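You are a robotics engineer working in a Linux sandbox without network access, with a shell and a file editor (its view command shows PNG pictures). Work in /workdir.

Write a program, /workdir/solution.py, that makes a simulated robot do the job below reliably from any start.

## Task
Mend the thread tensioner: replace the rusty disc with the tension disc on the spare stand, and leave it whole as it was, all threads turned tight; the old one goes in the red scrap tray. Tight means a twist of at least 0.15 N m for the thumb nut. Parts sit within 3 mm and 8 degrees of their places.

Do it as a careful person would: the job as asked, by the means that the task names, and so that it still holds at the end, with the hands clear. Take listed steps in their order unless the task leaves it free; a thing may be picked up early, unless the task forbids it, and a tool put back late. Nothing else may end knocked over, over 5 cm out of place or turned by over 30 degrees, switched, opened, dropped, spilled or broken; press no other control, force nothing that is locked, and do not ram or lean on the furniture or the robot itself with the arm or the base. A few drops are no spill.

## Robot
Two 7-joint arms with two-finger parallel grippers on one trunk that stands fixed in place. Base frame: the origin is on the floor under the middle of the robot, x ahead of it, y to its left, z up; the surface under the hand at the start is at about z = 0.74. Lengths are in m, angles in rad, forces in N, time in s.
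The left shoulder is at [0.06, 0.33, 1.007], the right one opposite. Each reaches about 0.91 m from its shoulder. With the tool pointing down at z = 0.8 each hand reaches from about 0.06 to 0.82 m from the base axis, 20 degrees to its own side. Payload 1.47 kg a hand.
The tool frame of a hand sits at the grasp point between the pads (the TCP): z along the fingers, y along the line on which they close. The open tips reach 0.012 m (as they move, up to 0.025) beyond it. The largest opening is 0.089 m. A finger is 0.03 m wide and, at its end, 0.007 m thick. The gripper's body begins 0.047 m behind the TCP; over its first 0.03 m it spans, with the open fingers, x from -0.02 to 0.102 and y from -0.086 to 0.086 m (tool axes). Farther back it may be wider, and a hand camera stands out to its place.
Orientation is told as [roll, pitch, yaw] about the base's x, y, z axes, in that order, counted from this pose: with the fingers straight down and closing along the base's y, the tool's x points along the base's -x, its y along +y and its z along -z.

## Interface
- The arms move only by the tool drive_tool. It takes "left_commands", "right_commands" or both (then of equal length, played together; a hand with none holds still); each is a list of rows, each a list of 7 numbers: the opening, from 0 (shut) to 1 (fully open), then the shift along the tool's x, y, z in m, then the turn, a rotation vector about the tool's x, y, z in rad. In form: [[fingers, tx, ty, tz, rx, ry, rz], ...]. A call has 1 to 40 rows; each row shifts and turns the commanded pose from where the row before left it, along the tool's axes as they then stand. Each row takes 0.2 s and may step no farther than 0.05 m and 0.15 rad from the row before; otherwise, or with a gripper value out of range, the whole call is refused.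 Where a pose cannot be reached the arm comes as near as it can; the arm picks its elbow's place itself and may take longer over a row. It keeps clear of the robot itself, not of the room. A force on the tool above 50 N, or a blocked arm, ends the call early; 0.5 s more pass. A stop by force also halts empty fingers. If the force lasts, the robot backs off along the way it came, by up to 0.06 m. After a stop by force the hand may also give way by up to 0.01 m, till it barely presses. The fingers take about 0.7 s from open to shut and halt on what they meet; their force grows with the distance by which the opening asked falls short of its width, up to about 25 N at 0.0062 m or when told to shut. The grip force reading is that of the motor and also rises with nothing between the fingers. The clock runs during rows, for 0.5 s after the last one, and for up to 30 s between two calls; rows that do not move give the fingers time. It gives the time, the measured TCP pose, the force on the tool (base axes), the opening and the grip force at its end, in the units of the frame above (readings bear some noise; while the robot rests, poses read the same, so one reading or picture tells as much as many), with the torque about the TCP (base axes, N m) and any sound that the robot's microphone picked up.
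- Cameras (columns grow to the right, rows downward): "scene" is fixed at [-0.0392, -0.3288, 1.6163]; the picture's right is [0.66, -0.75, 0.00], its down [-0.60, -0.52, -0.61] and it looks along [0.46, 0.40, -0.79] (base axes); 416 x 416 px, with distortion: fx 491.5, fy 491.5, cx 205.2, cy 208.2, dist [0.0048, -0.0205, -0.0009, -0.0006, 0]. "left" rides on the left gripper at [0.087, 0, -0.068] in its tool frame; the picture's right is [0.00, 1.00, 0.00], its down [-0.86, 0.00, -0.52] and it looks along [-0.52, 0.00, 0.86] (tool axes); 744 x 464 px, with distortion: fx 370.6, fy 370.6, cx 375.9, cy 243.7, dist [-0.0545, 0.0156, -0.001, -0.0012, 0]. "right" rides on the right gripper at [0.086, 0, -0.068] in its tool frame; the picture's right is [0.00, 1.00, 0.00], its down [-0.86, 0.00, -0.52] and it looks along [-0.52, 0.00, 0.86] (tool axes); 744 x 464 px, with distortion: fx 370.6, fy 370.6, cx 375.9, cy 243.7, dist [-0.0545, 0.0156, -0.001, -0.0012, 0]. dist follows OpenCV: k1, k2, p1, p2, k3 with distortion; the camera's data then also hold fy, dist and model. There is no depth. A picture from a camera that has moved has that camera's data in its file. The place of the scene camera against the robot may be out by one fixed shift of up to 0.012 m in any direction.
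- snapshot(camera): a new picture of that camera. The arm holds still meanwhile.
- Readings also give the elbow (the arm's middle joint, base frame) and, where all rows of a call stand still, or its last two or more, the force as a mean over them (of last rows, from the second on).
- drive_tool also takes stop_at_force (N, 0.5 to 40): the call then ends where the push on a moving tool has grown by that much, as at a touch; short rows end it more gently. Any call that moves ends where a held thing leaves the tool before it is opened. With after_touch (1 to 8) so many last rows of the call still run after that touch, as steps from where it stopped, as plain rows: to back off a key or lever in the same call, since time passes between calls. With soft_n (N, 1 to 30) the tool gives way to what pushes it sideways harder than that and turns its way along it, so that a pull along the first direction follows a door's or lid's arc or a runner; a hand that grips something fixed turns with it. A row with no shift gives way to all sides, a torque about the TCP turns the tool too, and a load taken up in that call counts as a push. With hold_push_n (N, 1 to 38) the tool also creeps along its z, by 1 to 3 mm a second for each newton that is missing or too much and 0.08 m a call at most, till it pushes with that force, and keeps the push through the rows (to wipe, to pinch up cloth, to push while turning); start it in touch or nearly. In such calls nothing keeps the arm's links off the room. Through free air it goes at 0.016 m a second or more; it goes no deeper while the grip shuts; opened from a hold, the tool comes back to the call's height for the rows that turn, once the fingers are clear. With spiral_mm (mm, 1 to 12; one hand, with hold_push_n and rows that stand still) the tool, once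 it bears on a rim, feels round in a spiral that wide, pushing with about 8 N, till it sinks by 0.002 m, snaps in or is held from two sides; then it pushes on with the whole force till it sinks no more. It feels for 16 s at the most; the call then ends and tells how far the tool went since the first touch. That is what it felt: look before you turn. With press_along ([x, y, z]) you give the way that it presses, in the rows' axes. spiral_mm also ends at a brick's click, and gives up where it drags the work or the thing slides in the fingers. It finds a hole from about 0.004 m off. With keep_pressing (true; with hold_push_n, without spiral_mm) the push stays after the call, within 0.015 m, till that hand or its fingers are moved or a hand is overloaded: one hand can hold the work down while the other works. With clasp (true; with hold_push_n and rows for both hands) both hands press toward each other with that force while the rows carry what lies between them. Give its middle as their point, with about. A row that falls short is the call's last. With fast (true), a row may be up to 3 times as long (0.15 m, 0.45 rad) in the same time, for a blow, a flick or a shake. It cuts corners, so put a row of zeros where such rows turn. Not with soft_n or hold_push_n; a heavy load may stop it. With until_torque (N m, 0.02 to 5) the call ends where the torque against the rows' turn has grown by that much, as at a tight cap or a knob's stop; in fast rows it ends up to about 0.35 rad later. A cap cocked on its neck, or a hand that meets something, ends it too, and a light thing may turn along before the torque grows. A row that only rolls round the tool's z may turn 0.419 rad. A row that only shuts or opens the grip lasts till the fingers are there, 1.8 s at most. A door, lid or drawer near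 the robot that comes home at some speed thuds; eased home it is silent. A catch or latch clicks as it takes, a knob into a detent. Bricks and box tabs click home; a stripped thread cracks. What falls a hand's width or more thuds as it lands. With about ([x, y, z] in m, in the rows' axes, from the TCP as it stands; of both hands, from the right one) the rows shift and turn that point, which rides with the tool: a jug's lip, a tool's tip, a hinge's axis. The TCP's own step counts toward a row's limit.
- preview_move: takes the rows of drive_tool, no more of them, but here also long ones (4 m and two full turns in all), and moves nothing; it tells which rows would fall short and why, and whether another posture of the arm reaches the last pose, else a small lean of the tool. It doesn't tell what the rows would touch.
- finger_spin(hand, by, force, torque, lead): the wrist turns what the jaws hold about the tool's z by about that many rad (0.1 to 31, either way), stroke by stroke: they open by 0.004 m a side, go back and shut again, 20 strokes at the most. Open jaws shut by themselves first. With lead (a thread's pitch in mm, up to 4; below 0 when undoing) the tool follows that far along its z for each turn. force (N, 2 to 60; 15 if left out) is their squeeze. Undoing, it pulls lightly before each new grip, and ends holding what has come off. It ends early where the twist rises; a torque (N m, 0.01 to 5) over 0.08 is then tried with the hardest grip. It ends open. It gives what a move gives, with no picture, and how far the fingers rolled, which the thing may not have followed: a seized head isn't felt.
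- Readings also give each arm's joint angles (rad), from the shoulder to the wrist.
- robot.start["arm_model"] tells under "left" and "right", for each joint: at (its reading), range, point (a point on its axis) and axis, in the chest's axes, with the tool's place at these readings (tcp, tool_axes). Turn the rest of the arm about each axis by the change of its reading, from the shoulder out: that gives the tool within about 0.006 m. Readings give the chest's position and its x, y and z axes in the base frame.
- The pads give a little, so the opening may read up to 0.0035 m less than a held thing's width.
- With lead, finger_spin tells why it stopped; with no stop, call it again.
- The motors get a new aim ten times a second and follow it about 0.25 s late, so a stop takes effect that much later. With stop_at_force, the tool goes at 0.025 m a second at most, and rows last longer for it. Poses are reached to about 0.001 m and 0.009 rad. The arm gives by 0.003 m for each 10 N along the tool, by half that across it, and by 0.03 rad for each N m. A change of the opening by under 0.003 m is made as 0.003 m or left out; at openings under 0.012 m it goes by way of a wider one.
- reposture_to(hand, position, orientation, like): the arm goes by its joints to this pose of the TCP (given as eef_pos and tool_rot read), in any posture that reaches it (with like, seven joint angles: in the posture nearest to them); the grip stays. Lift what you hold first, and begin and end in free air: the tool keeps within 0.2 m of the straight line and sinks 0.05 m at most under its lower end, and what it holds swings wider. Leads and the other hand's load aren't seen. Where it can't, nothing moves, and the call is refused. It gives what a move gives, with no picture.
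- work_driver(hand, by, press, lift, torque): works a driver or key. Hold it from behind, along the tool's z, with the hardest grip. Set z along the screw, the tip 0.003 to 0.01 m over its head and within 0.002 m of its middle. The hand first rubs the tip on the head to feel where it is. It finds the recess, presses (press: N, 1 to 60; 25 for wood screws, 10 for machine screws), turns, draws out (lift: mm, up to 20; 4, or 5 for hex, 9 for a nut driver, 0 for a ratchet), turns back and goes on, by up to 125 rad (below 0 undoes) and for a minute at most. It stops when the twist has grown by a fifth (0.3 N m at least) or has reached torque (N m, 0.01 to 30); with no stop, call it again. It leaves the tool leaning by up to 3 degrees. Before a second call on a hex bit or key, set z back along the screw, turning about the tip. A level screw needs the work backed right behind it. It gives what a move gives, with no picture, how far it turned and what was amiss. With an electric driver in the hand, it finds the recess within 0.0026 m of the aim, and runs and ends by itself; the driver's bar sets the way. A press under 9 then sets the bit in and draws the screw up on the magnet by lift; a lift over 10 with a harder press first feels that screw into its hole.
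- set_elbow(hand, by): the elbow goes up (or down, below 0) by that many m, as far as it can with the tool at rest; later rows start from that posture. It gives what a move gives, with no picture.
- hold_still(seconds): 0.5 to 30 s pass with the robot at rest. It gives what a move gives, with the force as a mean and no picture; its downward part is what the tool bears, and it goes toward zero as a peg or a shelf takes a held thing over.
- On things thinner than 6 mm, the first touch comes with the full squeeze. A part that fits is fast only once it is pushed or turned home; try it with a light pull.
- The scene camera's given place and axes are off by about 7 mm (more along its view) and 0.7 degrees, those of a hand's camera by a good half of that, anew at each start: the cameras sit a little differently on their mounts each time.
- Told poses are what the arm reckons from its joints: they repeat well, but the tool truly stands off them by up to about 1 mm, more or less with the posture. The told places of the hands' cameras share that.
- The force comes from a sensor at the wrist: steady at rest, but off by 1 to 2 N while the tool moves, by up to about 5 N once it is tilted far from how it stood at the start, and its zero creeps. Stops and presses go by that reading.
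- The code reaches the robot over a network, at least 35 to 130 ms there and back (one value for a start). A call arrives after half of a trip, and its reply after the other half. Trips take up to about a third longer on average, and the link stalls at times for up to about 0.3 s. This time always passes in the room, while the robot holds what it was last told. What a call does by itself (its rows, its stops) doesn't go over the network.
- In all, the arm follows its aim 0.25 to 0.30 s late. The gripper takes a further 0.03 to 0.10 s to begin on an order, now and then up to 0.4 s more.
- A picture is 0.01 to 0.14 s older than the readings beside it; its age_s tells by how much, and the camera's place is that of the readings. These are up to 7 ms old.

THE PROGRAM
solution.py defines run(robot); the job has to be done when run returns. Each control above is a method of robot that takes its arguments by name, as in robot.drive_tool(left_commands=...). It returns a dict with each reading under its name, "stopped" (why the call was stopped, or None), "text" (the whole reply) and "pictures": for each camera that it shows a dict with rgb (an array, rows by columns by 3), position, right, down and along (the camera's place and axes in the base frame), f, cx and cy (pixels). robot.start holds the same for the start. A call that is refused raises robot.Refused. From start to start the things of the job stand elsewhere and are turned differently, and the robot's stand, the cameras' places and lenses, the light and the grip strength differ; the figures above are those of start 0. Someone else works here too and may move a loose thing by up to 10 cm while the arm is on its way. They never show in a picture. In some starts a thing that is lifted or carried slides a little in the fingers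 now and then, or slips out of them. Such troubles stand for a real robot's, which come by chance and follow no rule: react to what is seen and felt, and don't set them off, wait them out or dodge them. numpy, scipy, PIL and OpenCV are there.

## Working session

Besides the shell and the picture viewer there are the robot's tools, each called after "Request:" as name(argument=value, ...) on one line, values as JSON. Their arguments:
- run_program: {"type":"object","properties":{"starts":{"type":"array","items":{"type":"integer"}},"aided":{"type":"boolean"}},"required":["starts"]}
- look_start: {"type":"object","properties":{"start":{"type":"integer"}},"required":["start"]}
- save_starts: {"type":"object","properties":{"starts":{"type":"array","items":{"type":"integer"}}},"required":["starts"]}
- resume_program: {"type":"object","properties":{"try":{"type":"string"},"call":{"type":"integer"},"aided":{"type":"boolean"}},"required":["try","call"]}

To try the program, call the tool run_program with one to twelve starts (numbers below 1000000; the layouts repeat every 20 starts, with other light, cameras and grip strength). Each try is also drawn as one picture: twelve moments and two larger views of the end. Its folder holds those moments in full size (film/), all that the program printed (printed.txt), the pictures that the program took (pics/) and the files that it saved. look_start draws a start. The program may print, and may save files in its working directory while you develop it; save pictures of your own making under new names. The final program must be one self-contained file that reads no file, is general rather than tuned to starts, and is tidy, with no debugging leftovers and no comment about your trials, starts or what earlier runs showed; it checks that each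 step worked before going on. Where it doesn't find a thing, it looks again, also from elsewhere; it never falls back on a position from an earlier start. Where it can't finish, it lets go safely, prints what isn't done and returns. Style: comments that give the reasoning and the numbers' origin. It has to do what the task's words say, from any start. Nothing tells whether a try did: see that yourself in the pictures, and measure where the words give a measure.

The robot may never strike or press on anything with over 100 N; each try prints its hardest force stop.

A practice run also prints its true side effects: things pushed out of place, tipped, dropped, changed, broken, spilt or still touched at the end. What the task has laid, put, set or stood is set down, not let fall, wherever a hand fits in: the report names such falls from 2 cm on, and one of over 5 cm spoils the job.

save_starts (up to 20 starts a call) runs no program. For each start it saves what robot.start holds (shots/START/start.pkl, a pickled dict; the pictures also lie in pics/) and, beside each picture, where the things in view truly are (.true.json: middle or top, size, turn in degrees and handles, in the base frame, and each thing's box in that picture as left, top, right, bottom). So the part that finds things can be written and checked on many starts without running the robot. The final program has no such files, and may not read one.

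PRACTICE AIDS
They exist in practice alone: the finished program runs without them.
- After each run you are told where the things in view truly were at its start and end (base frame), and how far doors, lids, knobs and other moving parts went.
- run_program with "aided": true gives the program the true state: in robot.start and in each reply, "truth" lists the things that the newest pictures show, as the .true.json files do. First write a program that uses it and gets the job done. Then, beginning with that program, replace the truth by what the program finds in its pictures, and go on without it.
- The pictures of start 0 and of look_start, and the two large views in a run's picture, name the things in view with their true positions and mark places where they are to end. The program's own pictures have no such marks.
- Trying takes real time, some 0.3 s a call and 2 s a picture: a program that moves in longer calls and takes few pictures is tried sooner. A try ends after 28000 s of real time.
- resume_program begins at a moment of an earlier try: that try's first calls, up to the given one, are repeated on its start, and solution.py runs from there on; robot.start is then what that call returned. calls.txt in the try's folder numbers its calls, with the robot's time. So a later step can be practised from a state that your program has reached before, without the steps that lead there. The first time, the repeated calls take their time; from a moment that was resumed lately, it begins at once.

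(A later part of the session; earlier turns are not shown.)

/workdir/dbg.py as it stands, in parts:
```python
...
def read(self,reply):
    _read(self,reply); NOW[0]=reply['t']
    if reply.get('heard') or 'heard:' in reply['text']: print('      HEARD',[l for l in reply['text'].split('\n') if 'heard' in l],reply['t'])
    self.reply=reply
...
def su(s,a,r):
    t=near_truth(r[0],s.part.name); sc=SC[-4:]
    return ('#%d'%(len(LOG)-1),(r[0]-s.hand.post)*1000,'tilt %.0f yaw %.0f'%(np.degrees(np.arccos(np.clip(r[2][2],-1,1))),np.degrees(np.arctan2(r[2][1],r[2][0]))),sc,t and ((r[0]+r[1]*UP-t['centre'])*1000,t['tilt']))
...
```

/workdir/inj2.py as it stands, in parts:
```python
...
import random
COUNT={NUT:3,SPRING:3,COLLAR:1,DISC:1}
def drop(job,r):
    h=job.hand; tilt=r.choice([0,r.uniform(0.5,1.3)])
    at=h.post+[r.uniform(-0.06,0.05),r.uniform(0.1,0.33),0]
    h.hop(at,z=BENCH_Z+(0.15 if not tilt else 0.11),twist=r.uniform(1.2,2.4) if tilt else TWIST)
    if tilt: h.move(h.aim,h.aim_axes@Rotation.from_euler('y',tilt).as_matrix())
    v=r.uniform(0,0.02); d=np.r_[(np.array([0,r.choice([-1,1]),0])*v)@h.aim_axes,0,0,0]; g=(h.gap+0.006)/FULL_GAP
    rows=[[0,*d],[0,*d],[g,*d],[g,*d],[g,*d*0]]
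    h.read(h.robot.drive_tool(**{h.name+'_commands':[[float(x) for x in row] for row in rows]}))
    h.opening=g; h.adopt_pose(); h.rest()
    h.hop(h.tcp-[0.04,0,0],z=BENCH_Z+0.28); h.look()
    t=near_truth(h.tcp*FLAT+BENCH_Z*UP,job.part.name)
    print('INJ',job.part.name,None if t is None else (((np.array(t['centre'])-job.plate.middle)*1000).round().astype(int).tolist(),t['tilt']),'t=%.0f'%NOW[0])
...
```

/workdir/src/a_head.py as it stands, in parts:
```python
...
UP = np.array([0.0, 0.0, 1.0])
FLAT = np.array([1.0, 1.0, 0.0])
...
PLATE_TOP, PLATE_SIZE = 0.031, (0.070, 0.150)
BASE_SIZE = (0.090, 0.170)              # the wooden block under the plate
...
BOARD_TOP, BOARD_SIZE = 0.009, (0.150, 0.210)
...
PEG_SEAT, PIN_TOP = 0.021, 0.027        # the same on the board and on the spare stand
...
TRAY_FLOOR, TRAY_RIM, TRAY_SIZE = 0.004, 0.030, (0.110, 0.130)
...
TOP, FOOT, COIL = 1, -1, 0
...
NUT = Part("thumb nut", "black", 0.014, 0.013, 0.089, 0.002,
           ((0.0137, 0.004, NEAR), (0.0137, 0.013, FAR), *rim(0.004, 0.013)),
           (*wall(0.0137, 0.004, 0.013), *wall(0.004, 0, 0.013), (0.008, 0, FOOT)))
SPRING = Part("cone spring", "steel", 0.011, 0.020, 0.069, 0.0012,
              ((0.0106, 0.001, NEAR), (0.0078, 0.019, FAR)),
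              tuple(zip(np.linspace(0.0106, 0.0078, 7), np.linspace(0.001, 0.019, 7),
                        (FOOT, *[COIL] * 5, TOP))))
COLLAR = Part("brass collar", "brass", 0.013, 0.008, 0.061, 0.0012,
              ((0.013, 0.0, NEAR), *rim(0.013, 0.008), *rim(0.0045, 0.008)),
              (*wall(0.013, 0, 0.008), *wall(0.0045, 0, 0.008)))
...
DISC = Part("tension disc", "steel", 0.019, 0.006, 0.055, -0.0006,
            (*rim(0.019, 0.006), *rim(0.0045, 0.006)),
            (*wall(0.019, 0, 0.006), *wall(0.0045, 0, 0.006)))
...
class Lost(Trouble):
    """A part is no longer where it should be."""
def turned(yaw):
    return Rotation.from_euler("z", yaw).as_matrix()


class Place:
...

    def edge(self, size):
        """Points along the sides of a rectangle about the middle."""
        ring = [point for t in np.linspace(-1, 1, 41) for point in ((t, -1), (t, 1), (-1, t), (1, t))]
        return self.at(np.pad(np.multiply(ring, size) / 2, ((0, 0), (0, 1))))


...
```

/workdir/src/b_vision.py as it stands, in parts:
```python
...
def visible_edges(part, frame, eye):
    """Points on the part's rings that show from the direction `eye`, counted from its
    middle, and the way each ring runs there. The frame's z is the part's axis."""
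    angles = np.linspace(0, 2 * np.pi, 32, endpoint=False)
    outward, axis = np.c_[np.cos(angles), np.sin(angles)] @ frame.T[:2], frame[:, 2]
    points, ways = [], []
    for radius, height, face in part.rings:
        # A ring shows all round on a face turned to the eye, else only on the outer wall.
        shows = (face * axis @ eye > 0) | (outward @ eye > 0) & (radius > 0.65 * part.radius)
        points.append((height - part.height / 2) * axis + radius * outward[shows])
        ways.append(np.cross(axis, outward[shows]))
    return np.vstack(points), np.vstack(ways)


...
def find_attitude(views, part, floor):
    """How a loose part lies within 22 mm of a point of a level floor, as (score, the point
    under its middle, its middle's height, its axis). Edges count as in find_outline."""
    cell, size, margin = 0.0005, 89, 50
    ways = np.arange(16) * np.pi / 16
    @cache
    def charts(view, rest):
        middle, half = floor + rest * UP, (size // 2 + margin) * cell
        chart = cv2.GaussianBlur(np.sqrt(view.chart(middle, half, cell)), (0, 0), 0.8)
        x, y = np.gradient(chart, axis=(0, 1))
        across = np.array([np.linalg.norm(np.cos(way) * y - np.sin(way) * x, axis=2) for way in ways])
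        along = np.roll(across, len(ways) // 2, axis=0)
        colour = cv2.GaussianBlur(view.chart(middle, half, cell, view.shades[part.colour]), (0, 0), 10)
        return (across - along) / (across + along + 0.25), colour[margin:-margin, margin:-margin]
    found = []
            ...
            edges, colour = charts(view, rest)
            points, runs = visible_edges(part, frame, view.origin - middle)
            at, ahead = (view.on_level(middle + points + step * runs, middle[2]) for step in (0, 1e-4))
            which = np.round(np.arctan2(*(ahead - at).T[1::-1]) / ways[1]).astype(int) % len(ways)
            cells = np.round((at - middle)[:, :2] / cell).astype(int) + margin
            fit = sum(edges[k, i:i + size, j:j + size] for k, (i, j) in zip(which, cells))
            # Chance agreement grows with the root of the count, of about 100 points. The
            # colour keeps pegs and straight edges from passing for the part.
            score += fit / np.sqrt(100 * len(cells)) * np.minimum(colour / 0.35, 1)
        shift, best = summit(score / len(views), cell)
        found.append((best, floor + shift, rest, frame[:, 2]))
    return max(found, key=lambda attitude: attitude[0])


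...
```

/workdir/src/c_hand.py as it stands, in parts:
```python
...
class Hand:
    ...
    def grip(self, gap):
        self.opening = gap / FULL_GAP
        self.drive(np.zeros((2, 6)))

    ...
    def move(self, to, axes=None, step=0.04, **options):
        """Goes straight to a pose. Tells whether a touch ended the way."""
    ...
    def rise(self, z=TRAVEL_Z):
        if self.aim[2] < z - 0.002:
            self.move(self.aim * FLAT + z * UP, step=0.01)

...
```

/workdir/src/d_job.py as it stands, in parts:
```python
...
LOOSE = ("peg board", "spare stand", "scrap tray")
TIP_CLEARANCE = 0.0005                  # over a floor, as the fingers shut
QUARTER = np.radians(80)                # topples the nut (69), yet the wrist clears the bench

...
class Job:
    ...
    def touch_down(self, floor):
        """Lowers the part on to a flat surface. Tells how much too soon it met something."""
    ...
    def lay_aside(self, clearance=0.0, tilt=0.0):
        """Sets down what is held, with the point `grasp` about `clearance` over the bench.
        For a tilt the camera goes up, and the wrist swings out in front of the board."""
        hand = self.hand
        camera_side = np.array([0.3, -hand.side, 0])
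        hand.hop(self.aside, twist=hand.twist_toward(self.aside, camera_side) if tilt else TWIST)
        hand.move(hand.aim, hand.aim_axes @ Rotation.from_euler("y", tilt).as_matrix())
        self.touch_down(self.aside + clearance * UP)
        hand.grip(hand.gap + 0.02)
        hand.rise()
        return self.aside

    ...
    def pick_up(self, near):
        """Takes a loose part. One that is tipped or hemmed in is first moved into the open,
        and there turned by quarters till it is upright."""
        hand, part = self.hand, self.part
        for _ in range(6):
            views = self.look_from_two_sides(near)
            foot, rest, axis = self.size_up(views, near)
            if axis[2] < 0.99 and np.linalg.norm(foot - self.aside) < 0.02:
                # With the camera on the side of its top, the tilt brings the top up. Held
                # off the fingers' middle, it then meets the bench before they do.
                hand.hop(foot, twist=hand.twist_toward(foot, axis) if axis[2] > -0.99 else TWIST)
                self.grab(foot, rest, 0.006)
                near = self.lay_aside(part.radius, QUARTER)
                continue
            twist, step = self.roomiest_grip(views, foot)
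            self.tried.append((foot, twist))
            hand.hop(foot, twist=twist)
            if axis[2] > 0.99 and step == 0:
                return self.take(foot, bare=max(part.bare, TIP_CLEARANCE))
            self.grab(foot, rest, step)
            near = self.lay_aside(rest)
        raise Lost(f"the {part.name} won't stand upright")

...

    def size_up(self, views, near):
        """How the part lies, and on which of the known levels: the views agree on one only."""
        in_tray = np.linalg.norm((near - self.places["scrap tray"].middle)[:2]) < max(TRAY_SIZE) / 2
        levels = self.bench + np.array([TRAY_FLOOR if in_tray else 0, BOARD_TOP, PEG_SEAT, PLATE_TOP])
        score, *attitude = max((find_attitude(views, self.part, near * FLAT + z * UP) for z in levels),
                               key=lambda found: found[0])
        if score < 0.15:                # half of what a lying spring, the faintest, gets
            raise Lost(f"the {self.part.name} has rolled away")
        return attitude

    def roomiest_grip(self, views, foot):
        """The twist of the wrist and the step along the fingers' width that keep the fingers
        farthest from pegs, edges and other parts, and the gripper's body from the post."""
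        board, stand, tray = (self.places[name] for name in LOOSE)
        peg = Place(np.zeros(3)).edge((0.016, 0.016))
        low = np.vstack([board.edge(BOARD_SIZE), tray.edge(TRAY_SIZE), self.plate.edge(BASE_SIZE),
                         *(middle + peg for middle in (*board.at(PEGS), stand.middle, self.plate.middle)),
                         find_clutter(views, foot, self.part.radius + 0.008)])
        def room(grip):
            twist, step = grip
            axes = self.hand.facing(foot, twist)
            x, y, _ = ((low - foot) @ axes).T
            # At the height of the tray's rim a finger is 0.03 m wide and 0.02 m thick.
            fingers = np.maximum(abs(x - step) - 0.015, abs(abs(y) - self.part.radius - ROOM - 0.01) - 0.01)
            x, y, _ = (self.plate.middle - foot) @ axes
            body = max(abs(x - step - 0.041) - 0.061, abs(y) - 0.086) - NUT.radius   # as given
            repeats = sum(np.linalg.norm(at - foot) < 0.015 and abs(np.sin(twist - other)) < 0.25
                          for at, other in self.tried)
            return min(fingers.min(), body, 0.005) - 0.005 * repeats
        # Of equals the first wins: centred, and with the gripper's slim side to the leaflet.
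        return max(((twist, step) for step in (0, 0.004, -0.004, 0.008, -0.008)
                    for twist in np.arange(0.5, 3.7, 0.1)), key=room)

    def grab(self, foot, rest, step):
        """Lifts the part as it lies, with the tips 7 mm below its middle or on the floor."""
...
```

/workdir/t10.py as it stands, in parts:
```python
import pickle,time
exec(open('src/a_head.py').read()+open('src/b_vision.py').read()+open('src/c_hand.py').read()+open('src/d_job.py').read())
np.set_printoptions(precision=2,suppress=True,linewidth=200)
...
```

```bash
cd /workdir && python3 - <<'E'
a=open('src/a_head.py').read()
a=a.replace('''    def edge(self, size):''','''    def beyond(self, point, size):
        """How far a point lies outside a rectangle about the middle; below 0 inside."""
        return max(abs((point - self.middle) @ turned(self.yaw))[:2] - np.divide(size, 2))

    def edge(self, size):''')
open('src/a_head.py','w').write(a)
b=open('src/b_vision.py').read()
b=b.replace('''    for radius, height, face in part.rings:
        # A ring''','''    for radius, height, face in part.rings:
        if face == COIL and abs(axis[2]) > 0.9:
            continue                    # seen end on, the coils fit either way up
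        # A ring''')
b=b.replace("within 22 mm of a point","within 3 cm of a point").replace("cell, size, margin = 0.0005, 89, 50","cell, size, margin = 0.0005, 121, 50")
b=b.replace("return (across - along) / (across + along + 0.25), colour","return (across - along) / (across + along + 0.6), colour")
b=b.replace("score += fit / np.sqrt(100 * len(cells)) * np.minimum(colour / 0.35, 1)","score += fit * np.sqrt(np.minimum(colour / 0.7, 1) / (100 * len(cells)))")
open('src/b_vision.py','w').write(b)
d=open('src/d_job.py').read()
d=d.replace("QUARTER = np.radians(80)                # topples the nut (69), yet the wrist clears the bench","TILT = np.radians(73)                   # the nut topples at 69; at 75 the gripper is aground")
d=d.replace('''        hand.move(hand.aim, hand.aim_axes @ Rotation.from_euler("y", tilt).as_matrix())
        self.touch_down(self.aside + clearance * UP)
        hand.grip(hand.gap + 0.02)
        hand.rise()
''','''        above = hand.aim, hand.aim_axes
        hand.move(self.aside + 0.07 * UP, hand.aim_axes @ Rotation.from_euler("y", tilt).as_matrix())
        self.touch_down(self.aside + clearance * UP)
        hand.grip(hand.gap + 0.02)
        hand.move(*above)
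''')
d=d.replace("self.grab(foot, rest, 0.006)","self.grab(foot, rest, 0.008)").replace("part.radius, QUARTER","part.radius, TILT").replace("np.linalg.norm(foot - self.aside) < 0.02:","np.linalg.norm(foot - self.aside) < 0.025:")
i=d.index("    def size_up("); j=d.index("    def roomiest_grip")
d=d[:i]+'''    def size_up(self, views, near):
        """How the part lies. Within 2 cm of an edge it may be on either level, and the two
        views agree on the true one only."""
        board, stand, tray = (self.places[name] for name in LOOSE)
        floors = ((board.beyond(near, BOARD_SIZE), (BOARD_TOP, PEG_SEAT)),
                  (stand.beyond(near, (0.04, 0.04)), (BOARD_TOP, PEG_SEAT)),
                  (tray.beyond(near, TRAY_SIZE), (TRAY_FLOOR,)),
                  (self.plate.beyond(near, BASE_SIZE), (PLATE_TOP,)))
        levels = {level for beyond, tops in floors if beyond < 0.02 for level in tops}
        if all(beyond > -0.02 for beyond, _ in floors):
            levels.add(0)
        score, *attitude = max((find_attitude(views, self.part, near * FLAT + (self.bench + level) * UP)
                                for level in levels), key=lambda found: found[0])
        if score < 0.08:                # half of what the faintest part gets
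            raise Lost(f"the {self.part.name} has rolled away")
        return attitude

'''+d[j:]
open('src/d_job.py','w').write(d)
g=open('dbg.py').read().replace("sc=SC[-4:]","sc=SC[:]; SC.clear()"); open('dbg.py','w').write(g)
t=open('inj2.py').read().replace("v=r.uniform(0,0.02)","v=r.uniform(0,0.02 if job.part is not NUT else 0.008)").replace("SEED=0","SEED=1").replace("COUNT={NUT:3,SPRING:3,COLLAR:1,DISC:1}","COUNT={NUT:3,SPRING:3,COLLAR:2}"); open('inj2.py','w').write(t)
E
./build.sh dbg.py inj2.py
```

```text
1278 solution.py
```

Request:
run_program(starts=[102,103,100,114], aided=true)

```text
start 102: the program ran to its end; ended at 962 s after 515 calls; force stops 0; side effects: none; picture: runs/020_start102/film.png
truly, at the start (base frame, m): tension disc middle [0.538, -0.086, 0.764], turned -59.0 degrees; tension disc middle [0.43, 0.11, 0.798], turned -90.0 degrees; brass collar middle [0.43, 0.11, 0.805], turned -90.0 degrees; cone spring middle [0.43, 0.11, 0.819], turned -90.0 degrees; thumb nut middle [0.43, 0.11, 0.835], turned -90.0 degrees; rusty disc middle [0.43, 0.11, 0.792], turned -90.0 degrees; red scrap tray top [0.353, -0.123, 0.744], turned -121.0 degrees; scrap tray middle [0.353, -0.123, 0.755], turned -121.0 degrees; spare stand middle [0.53, -0.091, 0.754], turned -59.0 degrees; peg board middle [0.43, 0.36, 0.754], turned -90.0 degrees; leaflet middle [0.721, 0.153, 0.873], turned -89.0 degrees
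truly, at the end (base frame, m): tension disc middle [0.538, -0.086, 0.764], turned -59.0 degrees; tension disc middle [0.43, 0.11, 0.798], turned -90.0 degrees; brass collar middle [0.463, 0.364, 0.765], turned 53.0 degrees; cone spring middle [0.382, 0.403, 0.771], turned 145.0 degrees; thumb nut middle [0.464, 0.294, 0.767], turned 43.0 degrees; rusty disc middle [0.43, 0.11, 0.792], turned -90.0 degrees; red scrap tray top [0.353, -0.123, 0.744], turned -121.0 degrees; peg board middle [0.423, 0.364, 0.754], turned -89.0 degrees
INJ thumb nut ([-5, 154, 15], 0) t=280
Trying again: the thumb nut isn't between the fingers.
INJ thumb nut ([-18, 219, 15], 0) t=362
INJ thumb nut ([9, 163, 15], 0) t=402
INJ cone spring ([38, 107, 10], 0) t=513
INJ cone spring ([4, 182, 19], 0) t=592
INJ cone spring ([-2, 221, 19], 0) t=676
INJ brass collar ([44, 273, 13], 0) t=760
Trying again: something is in the way of the brass collar.
INJ brass collar ([-53, 172, 13], 0) t=871
Done: the spare disc is fitted, the nut is tight and the rusty disc is in the tray.
END t=962 pics=110

start 103: the program ran to its end; ended at 1463 s after 761 calls; force stops 0; side effects: none; picture: runs/020_start103/film.png
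truly, at the start (base frame, m): tension disc middle [0.489, -0.027, 0.764], turned -97.0 degrees; tension disc middle [0.43, 0.21, 0.798], turned -90.0 degrees; brass collar middle [0.43, 0.21, 0.805], turned -90.0 degrees; cone spring middle [0.43, 0.21, 0.819], turned -90.0 degrees; thumb nut middle [0.43, 0.21, 0.835], turned -90.0 degrees; rusty disc middle [0.43, 0.21, 0.792], turned -90.0 degrees; red scrap tray top [0.289, -0.09, 0.744], turned -84.0 degrees; peg board middle [0.43, 0.46, 0.754], turned -90.0 degrees; scrap tray middle [0.289, -0.09, 0.755], turned -84.0 degrees; spare stand middle [0.48, -0.025, 0.754], turned -97.0 degrees
truly, at the end (base frame, m): tension disc middle [0.43, 0.21, 0.798], turned -90.0 degrees; brass collar middle [0.472, 0.455, 0.765], turned 158.0 degrees; cone spring middle [0.392, 0.496, 0.771], turned 54.0 degrees; thumb nut middle [0.47, 0.385, 0.767], turned -164.0 degrees; rusty disc middle [0.43, 0.21, 0.792], turned -90.0 degrees; red scrap tray top [0.289, -0.09, 0.744], turned -84.0 degrees; peg board middle [0.431, 0.456, 0.754], turned -91.0 degrees
INJ thumb nut ([34, 269, 18], 27) t=293
INJ thumb nut ([-22, 162, 15], 0) t=379
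INJ thumb nut ([12, 173, 15], 0) t=467
Trying again: something is in the way of the thumb nut.
Trying again: something is in the way of the thumb nut.
Trying again: something is in the way of the thumb nut.
INJ cone spring ([4, 269, 19], 0) t=675
INJ cone spring ([-38, 98, 9], 98) t=721
Trying again: something is in the way of the cone spring.
Trying again: something is in the way of the cone spring.
INJ cone spring ([9, 220, 18], 98) t=914
INJ brass collar ([27, 262, 19], 30) t=1071
INJ brass collar ([-37, 116, 13], 90) t=1150
Trying again: it slipped out of the fingers.
Trying again: something is in the way of the brass collar.
Trying again: something is in the way of the brass collar.
Trying again: something is in the way of the brass collar.
Done: the spare disc is fitted, the nut is tight and the rusty disc is in the tray.
END t=1463 pics=152

start 100: the program ran to its end; ended at 915 s after 487 calls; force stops 0; side effects: none; picture: runs/020_start100/film.png
truly, at the start (base frame, m): felt washer middle [0.48, 0.11, 0.786], turned -90.0 degrees; tension disc middle [0.584, -0.088, 0.764], turned -65.0 degrees; tension disc middle [0.48, 0.11, 0.798], turned -90.0 degrees; brass collar middle [0.48, 0.11, 0.805], turned -90.0 degrees; cone spring middle [0.48, 0.11, 0.819], turned -90.0 degrees; thumb nut middle [0.48, 0.11, 0.835], turned -90.0 degrees; rusty disc middle [0.48, 0.11, 0.792], turned -90.0 degrees; red scrap tray top [0.345, -0.193, 0.744], turned -85.0 degrees; scrap tray middle [0.345, -0.193, 0.755], turned -85.0 degrees; spare stand middle [0.575, -0.092, 0.754], turned -65.0 degrees; peg board middle [0.48, 0.36, 0.754], turned -90.0 degrees; leaflet middle [0.701, 0.223, 0.873], turned -99.0 degrees
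truly, at the end (base frame, m): felt washer middle [0.48, 0.11, 0.786], turned -90.0 degrees; tension disc middle [0.584, -0.088, 0.764], turned -65.0 degrees; tension disc middle [0.48, 0.11, 0.798], turned -90.0 degrees; brass collar middle [0.46, 0.413, 0.753], turned 38.0 degrees; cone spring middle [0.439, 0.398, 0.771], turned 39.0 degrees; thumb nut middle [0.52, 0.29, 0.767], turned -124.0 degrees; rusty disc middle [0.48, 0.11, 0.792], turned -90.0 degrees; red scrap tray top [0.345, -0.193, 0.744], turned -85.0 degrees; peg board middle [0.48, 0.36, 0.754], turned -90.0 degrees; scrap tray middle [0.345, -0.193, 0.755], turned -85.0 degrees
INJ thumb nut ([-24, 256, 15], 180) t=281
INJ thumb nut ([-20, 234, 15], 0) t=446
INJ thumb nut ([9, 206, 15], 0) t=486
INJ cone spring ([-61, 125, 9], 98) t=563
INJ cone spring ([42, 411, 9], 98) t=693
INJ cone spring ([2, 200, 19], 0) t=816
INJ brass collar ([-19, 303, 13], 0) t=890
Giving up: the brass collar is nowhere to be seen. 
END t=914 pics=99

start 114: the program ran to its end; ended at 1271 s after 677 calls; force stops 0; side effects: none; picture: runs/020_start114/film.png
truly, at the start (base frame, m): tension disc middle [0.57, 0.068, 0.764], turned -80.0 degrees; tension disc middle [0.53, 0.21, 0.798], turned -90.0 degrees; brass collar middle [0.53, 0.21, 0.805], turned -90.0 degrees; cone spring middle [0.53, 0.21, 0.819], turned -90.0 degrees; thumb nut middle [0.53, 0.21, 0.835], turned -90.0 degrees; rusty disc middle [0.53, 0.21, 0.792], turned -90.0 degrees; red scrap tray top [0.469, -0.087, 0.744], turned -66.0 degrees; scrap tray middle [0.469, -0.087, 0.755], turned -66.0 degrees; spare stand middle [0.561, 0.066, 0.754], turned -80.0 degrees
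truly, at the end (base frame, m): tension disc middle [0.57, 0.068, 0.764], turned -80.0 degrees; tension disc middle [0.53, 0.21, 0.798], turned -90.0 degrees; brass collar middle [0.495, 0.529, 0.753], turned -68.0 degrees; cone spring middle [0.488, 0.502, 0.771], turned 41.0 degrees; thumb nut middle [0.458, 0.34, 0.746], turned 96.0 degrees; rusty disc middle [0.53, 0.21, 0.792], turned -90.0 degrees; red scrap tray top [0.469, -0.087, 0.744], turned -66.0 degrees; peg board middle [0.528, 0.463, 0.754], turned -90.0 degrees
INJ thumb nut None t=287
INJ thumb nut ([6, 173, 15], 0) t=416
Trying again: something is in the way of the thumb nut.
Trying again: something is in the way of the thumb nut.
Trying again: something is in the way of the thumb nut.
INJ thumb nut ([6, 255, 15], 0) t=594
INJ cone spring ([15, 443, 9], 98) t=674
Trying again: the cone spring has slid in the fingers.
INJ cone spring ([43, 161, 18], 98) t=839
Trying again: something is in the way of the cone spring.
Trying again: something is in the way of the cone spring.
Trying again: the cone spring has rolled away.
Trying again: something is in the way of the cone spring.
Trying again: something is in the way of the cone spring.
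INJ cone spring ([-61, 190, 19], 0) t=1128
INJ brass collar ([-35, 319, 13], 0) t=1243
Giving up: the brass collar is nowhere to be seen. 
END t=1271 pics=137
```

```bash
cd /workdir && cat > flt2.sh <<'E'
#!/bin/bash
grep "INJ\|size_up\|roomiest\|Trying\|HEARD\|grab .*(\|touch_down" runs/$1/dbg.txt | grep -v '!!' | sed 's/array//g; s/np.float64//g; s/  */ /g; s/thumb nut//g; s/cone spring//g; s/brass collar//g; s/[()]//g; s/\([0-9]\.[0-9][0-9]\)[0-9]\{5,\}/\1/g' | awk '/touch_down/ && $2+0<4 && $(NF)+0>0 && $0 !~ /-3\.|-2\.[89]\]/ {next} /grab/ {printf " | gap %s\n",$NF; next} {print}' | cut -c1-150
E
chmod +x flt2.sh; ./flt2.sh 020_start103 | sed -n '9,200p'; echo; ./flt2.sh 020_start102 | head -12
```

```text
 roomiest_grip  [ 1.4 -8. ]
 | gap 0.0276
 size_up  '#39', [-119.8, 89.7, 0. ], 'tilt 0 yaw 0', [0.45], [0.1, 0.4, 0.8], 0
 roomiest_grip  [0.5 0. ]
INJ  [12, 173, 15], 0 t=467
 size_up  '#46', [ 12.4, 173.9, 9. ], 'tilt 0 yaw 0', [0.19, 0.4], [0.2, 0.6, 0.8], 0
 roomiest_grip  [1.2 8. ]
Trying again: something is in the way of the .
 size_up  '#50', [ 12.3, 174. , 9. ], 'tilt 0 yaw 0', [0.19, 0.42], [0.2, 0.6, 0.8], 0
 roomiest_grip  [ 0.7 -8. ]
Trying again: something is in the way of the .
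 size_up  '#54', [ 12.5, 174. , 9. ], 'tilt 0 yaw 0', [0.19, 0.4], [0.3, 0.7, 0.8], 0
 roomiest_grip  [ 2.2 -8. ]
Trying again: something is in the way of the .
 size_up  '#58', [ 12.3, 173.8, 9. ], 'tilt 0 yaw 0', [0.18, 0.4], [0.2, 0.5, 0.8], 0
 roomiest_grip  [2.9 8. ]
 | gap 0.0281
 size_up  '#60', [-119.1, 89.6, 0. ], 'tilt 0 yaw 0', [0.45], [-0.2, 0.3, 0.8], 0
 roomiest_grip  [0.5 0. ]
 HEARD ['heard: thud'] 672.2
INJ  [4, 269, 19], 0 t=675
 size_up  '#72', [ 4.2, 270.8, 9. ], 'tilt 0 yaw 0', [0.14, 0.26], [ 0.1, 1.5, -0.7], 0
 roomiest_grip  [1.6 0. ]
INJ  [-38, 98, 9], 98 t=721
 size_up  '#79', [-37.4, 99.5, 0. ], 'tilt 99 yaw 110', [0.09, 0.24], [0.4, 1.2, 0.4], 98
 roomiest_grip  [3.3 8. ]
Trying again: something is in the way of the .
 size_up  '#83', [-37.8, 99.4, 0. ], 'tilt 99 yaw 110', [0.09, 0.26], [0. , 1.1, 0.4], 98
 roomiest_grip  [0.5 4. ]
Trying again: something is in the way of the .
 size_up  '#87', [-37.5, 99.3, 0. ], 'tilt 99 yaw 110', [0.09, 0.25], [0.3, 1. , 0.4], 98
 roomiest_grip  [ 2. -8.]
 | gap 0.0192
 size_up  '#89', [-123. , 88.5, 0. ], 'tilt 99 yaw 50', [0.27], [-0.2, 1.2, 0.4], 98
 | gap 0.0197
 touch_down  5.28, [ 1.1, -0.8, -2.2, 2.8, 0.4, 0.8, -2.6], [0.0022, 0.5609, 1.1861], 29.02
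 size_up  '#91', [-120.2, 99.1, 0. ], 'tilt 0 yaw 0', [0.27], [ 0.7, 0.7, -0.7], 0
 roomiest_grip  [0.5 0. ]
 HEARD ['heard: thud'] 909.7
INJ  [9, 220, 18], 98 t=914
 size_up  '#98', [ 8.1, 220.9, 9. ], 'tilt 99 yaw -140', [0.22, 0.25], [-1.1, 0.6, 0.4], 98
 roomiest_grip  [0.5 0. ]
 | gap 0.0204
 size_up  '#100', [-119.5, 90.1, 0. ], 'tilt 99 yaw -130', [0.31], [-0.6, 0.7, 0.4], 98
 | gap 0.0197
 touch_down  5.15, [ 1.1, -0.8, -2.2, 2.8, 0.4, 0.8, -2.6], [0.002, 0.5611, 1.1851], 28.82
 size_up  '#102', [-125.5, 99.3, 0. ], 'tilt 0 yaw 0', [0.25], [ 0.4, 1. , -0.7], 0
 roomiest_grip  [0.5 0. ]
INJ  [27, 262, 19], 30 t=1071
 size_up  '#114', [ 27.6, 261.9, 9. ], 'tilt 35 yaw 130', [0.21, 0.41], [ 0.5, -0.4, 1. ], 30
 roomiest_grip  [1.8 0. ]
 | gap 0.0264
 size_up  '#116', [-121.5, 89.5, 0. ], 'tilt 0 yaw 0', [0.61], [-0.7, 0.2, 0.3], 0
 roomiest_grip  [0.5 0. ]
 HEARD ['heard: thud'] 1147.0
INJ  [-37, 116, 13], 90 t=1150
 size_up  '#123', [-37.4, 116.8, 0. ], 'tilt 90 yaw -80', [0.19], [-0.5, 0.5, 0.3], 90
 roomiest_grip  [ 1.6 -4. ]
 | gap 0.0259
 size_up  '#125', [-119.2, 89.1, 0. ], 'tilt 90 yaw -130', [0.27], [-0.3, 0.7, 0.3], 90
 | gap 0.0252
 size_up  '#127', [-119.9, 91.9, 0. ], 'tilt 0 yaw 0', [0.58], [-0.1, 0.5, 0.3], 180
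 roomiest_grip  [0.5 0. ]
 HEARD ['heard: thud'] 1268.0
Trying again: it slipped out of the fingers.
 size_up  '#132', [-46.8, 129.1, 0. ], 'tilt 0 yaw 0', [0.21, 0.6, 0.32], [0. , 0.7, 0.3], 180
 roomiest_grip  [ 2.9 -8. ]
Trying again: something is in the way of the .
 size_up  '#136', [-46.8, 129. , 0. ], 'tilt 0 yaw 0', [0.21, 0.56, 0.32], [0.1, 0.7, 0.3], 180
 roomiest_grip  [3.2 0. ]
Trying again: something is in the way of the .
 size_up  '#140', [-46.8, 129.1, 0. ], 'tilt 0 yaw 0', [0.21, 0.59, 0.31], [0.1, 0.7, 0.3], 180
 roomiest_grip  [3.5 8. ]
Trying again: something is in the way of the .
 size_up  '#144', [-46.8, 128.9, 0. ], 'tilt 0 yaw 0', [0.21, 0.61, 0.31], [0. , 0.6, 0.3], 180
 roomiest_grip  [1.6 8. ]
 | gap 0.0259
 size_up  '#146', [-119.9, 90. , 0. ], 'tilt 0 yaw 0', [0.58], [-0.1, 0.7, 0.3], 180
 roomiest_grip  [0.8 0. ]

 HEARD ['heard: thud'] 275.3
INJ  [-5, 154, 15], 0 t=280
 size_up  '#27', [ -4.1, 153.2, 9. ], 'tilt 0 yaw 0', [0.18, 0.21, 0.4], [0.5, 0.4, 0.8], 0
 roomiest_grip  [0.5 0. ]
Trying again: the  isn't between the fingers.
 size_up  '#31', [ 0.9, 216.2, 9. ], 'tilt 0 yaw 0', [0.17, 0.38], [ 0.5, -0.6, 0.8], 0
 roomiest_grip  [1.4 0. ]
 HEARD ['heard: thud'] 358.9
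INJ  [-18, 219, 15], 0 t=362
 size_up  '#38', [-17.1, 217.4, 9. ], 'tilt 0 yaw 0', [0.18, 0.4], [ 0.6, -0.4, 0.8], 0
 roomiest_grip  [0.5 0. ]
 HEARD ['heard: thud'] 399.2
```

```bash
cd /workdir && ls && cat build.sh && wc -l src/*.py && cat src/a_head.py
```

```text
build.sh
dbg.py
dbg.txt
e1.py
e2.py
exp.py
flt.sh
flt2.sh
inj.py
inj2.py
ld.py
lib0.py
lib1.py
pics
runs
shots
show.py
solution.py
src
src_v2
src_v3
start0
stub.py
t1.py
t10.py
t11.py
t12.py
t13.py
t14.py
t15.py
t16.py
t17.py
t18.py
t19.py
t2.py
t20.py
t21.py
t22.py
t23.py
t24.py
t25.py
t26.py
t27.py
t28.py
t29.py
t3.py
t4.py
t5.py
t6.py
t7.py
t8.py
t9.py
truth.py
vis0.py
#!/bin/bash
cd /workdir; cat src/[a-z]_*.py "$@" > solution.py; python3 -c "import solution" && wc -l solution.py
  107 src/a_head.py
  310 src/b_vision.py
  158 src/c_hand.py
  579 src/d_job.py
 1154 total
"""Mend the thread tensioner: swap its rusty disc for the spare one.

From the top, the post carries the thumb nut, the cone spring, the brass collar,
a tension disc, the rusty disc and a felt washer. The first four are parked on
the peg board, the rusty disc goes into the tray, and the stack is built up
again on the spare disc. The hand on the board's side does all the fitting; the
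other one only fetches and carries what lies beyond its reach.

Lengths are in m, angles in rad, forces in N. Heights are counted from the bench.
"""
from collections import namedtuple
from functools import cache, cached_property
from itertools import combinations, product

import cv2
import numpy as np
from scipy.optimize import least_squares
from scipy.spatial.transform import Rotation

UP = np.array([0.0, 0.0, 1.0])
FLAT = np.array([1.0, 1.0, 0.0])
BENCH_Z = 0.74                          # as the task gives it; refined by a touch

# The make of the things, measured by touch and with a calibrated camera.
POST_TOP = 0.102                        # level with the top of the tight nut
THREAD_START = 0.096                    # the nut's foot, set on but not yet turned
PLATE_TOP, PLATE_SIZE = 0.031, (0.070, 0.150)
BASE_SIZE = (0.090, 0.170)              # the wooden block under the plate
SCREWS = np.array([[x, y, 0.0321] for x in (-0.024, 0.024) for y in (-0.064, 0.064)])
BOARD_TOP, BOARD_SIZE = 0.009, (0.150, 0.210)
PEGS = np.array([[0.04, -0.07, 0], [-0.04, 0.04, 0], [0.04, 0, 0], [0.04, 0.07, 0]])
PEG_SEAT, PIN_TOP = 0.021, 0.027        # the same on the board and on the spare stand
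PIN_GLINT = 0.0265                      # the middle of the pin's bright, chamfered end
TRAY_FLOOR, TRAY_RIM, TRAY_SIZE = 0.004, 0.030, (0.110, 0.130)

# seat: where the part's foot belongs on the post; bare: how much of its wall the
# fingertips leave free below them, so as to miss the part beneath; arcs: the edges
# that show best while it stands upright, as (radius, height, side toward or away from
# the camera); rings: all its round edges, as (radius, height, face that they bound).
Part = namedtuple("Part", "name colour radius height seat bare arcs rings")
NEAR, FAR = 0.0, np.pi
TOP, FOOT, COIL = 1, -1, 0


def rim(radius, height):
    return (radius, height, NEAR), (radius, height, FAR)


def wall(radius, low, high):
    return (radius, low, FOOT), (radius, high, TOP)


NUT = Part("thumb nut", "black", 0.014, 0.013, 0.089, 0.002,
           ((0.0137, 0.004, NEAR), (0.0137, 0.013, FAR), *rim(0.004, 0.013)),
           (*wall(0.0137, 0.004, 0.013), *wall(0.004, 0, 0.013), (0.008, 0, FOOT)))
SPRING = Part("cone spring", "steel", 0.011, 0.020, 0.069, 0.0012,
              ((0.0106, 0.001, NEAR), (0.0078, 0.019, FAR)),
              tuple(zip(np.linspace(0.0106, 0.0078, 7), np.linspace(0.001, 0.019, 7),
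                        (FOOT, *[COIL] * 5, TOP))))
COLLAR = Part("brass collar", "brass", 0.013, 0.008, 0.061, 0.0012,
              ((0.013, 0.0, NEAR), *rim(0.013, 0.008), *rim(0.0045, 0.008)),
              (*wall(0.013, 0, 0.008), *wall(0.0045, 0, 0.008)))
# The pads end 2 mm short of the tips: a disc comes alone for a `bare` of -2.8 to 1.7 mm.
DISC = Part("tension disc", "steel", 0.019, 0.006, 0.055, -0.0006,
            (*rim(0.019, 0.006), *rim(0.0045, 0.006)),
            (*wall(0.019, 0, 0.006), *wall(0.0045, 0, 0.006)))
SPARE = DISC._replace(name="spare disc", seat=0.049)
RUSTY = SPARE._replace(name="rusty disc", colour="rust")


class Trouble(Exception):
    """A step did not work, and trying again did not help."""


class Lost(Trouble):
    """A part is no longer where it should be."""


def turned(yaw):
    return Rotation.from_euler("z", yaw).as_matrix()


class Place:
    """Where a thing stands: its middle, on the bench's level, and its yaw."""

    def __init__(self, middle, yaw=0.0):
        self.middle, self.yaw = middle, yaw

    def at(self, points):
        return self.middle + points @ turned(self.yaw).T

    def beyond(self, point, size):
        """How far a point lies outside a rectangle about the middle; below 0 inside."""
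        return max(abs((point - self.middle) @ turned(self.yaw))[:2] - np.divide(size, 2))

    def edge(self, size):
        """Points along the sides of a rectangle about the middle."""
        ring = [point for t in np.linspace(-1, 1, 41) for point in ((t, -1), (t, 1), (-1, t), (1, t))]
        return self.at(np.pad(np.multiply(ring, size) / 2, ((0, 0), (0, 1))))


def tip_reach(gap):
    """How far the fingertips stand beyond the TCP. They swing on links of 51.6 mm
    and stand out farthest, 25 mm, at a gap of 21 mm (measured on the bench)."""
    return 0.025 - 0.0516 + np.sqrt(0.0516 ** 2 - ((gap - 0.021) / 2) ** 2)
```

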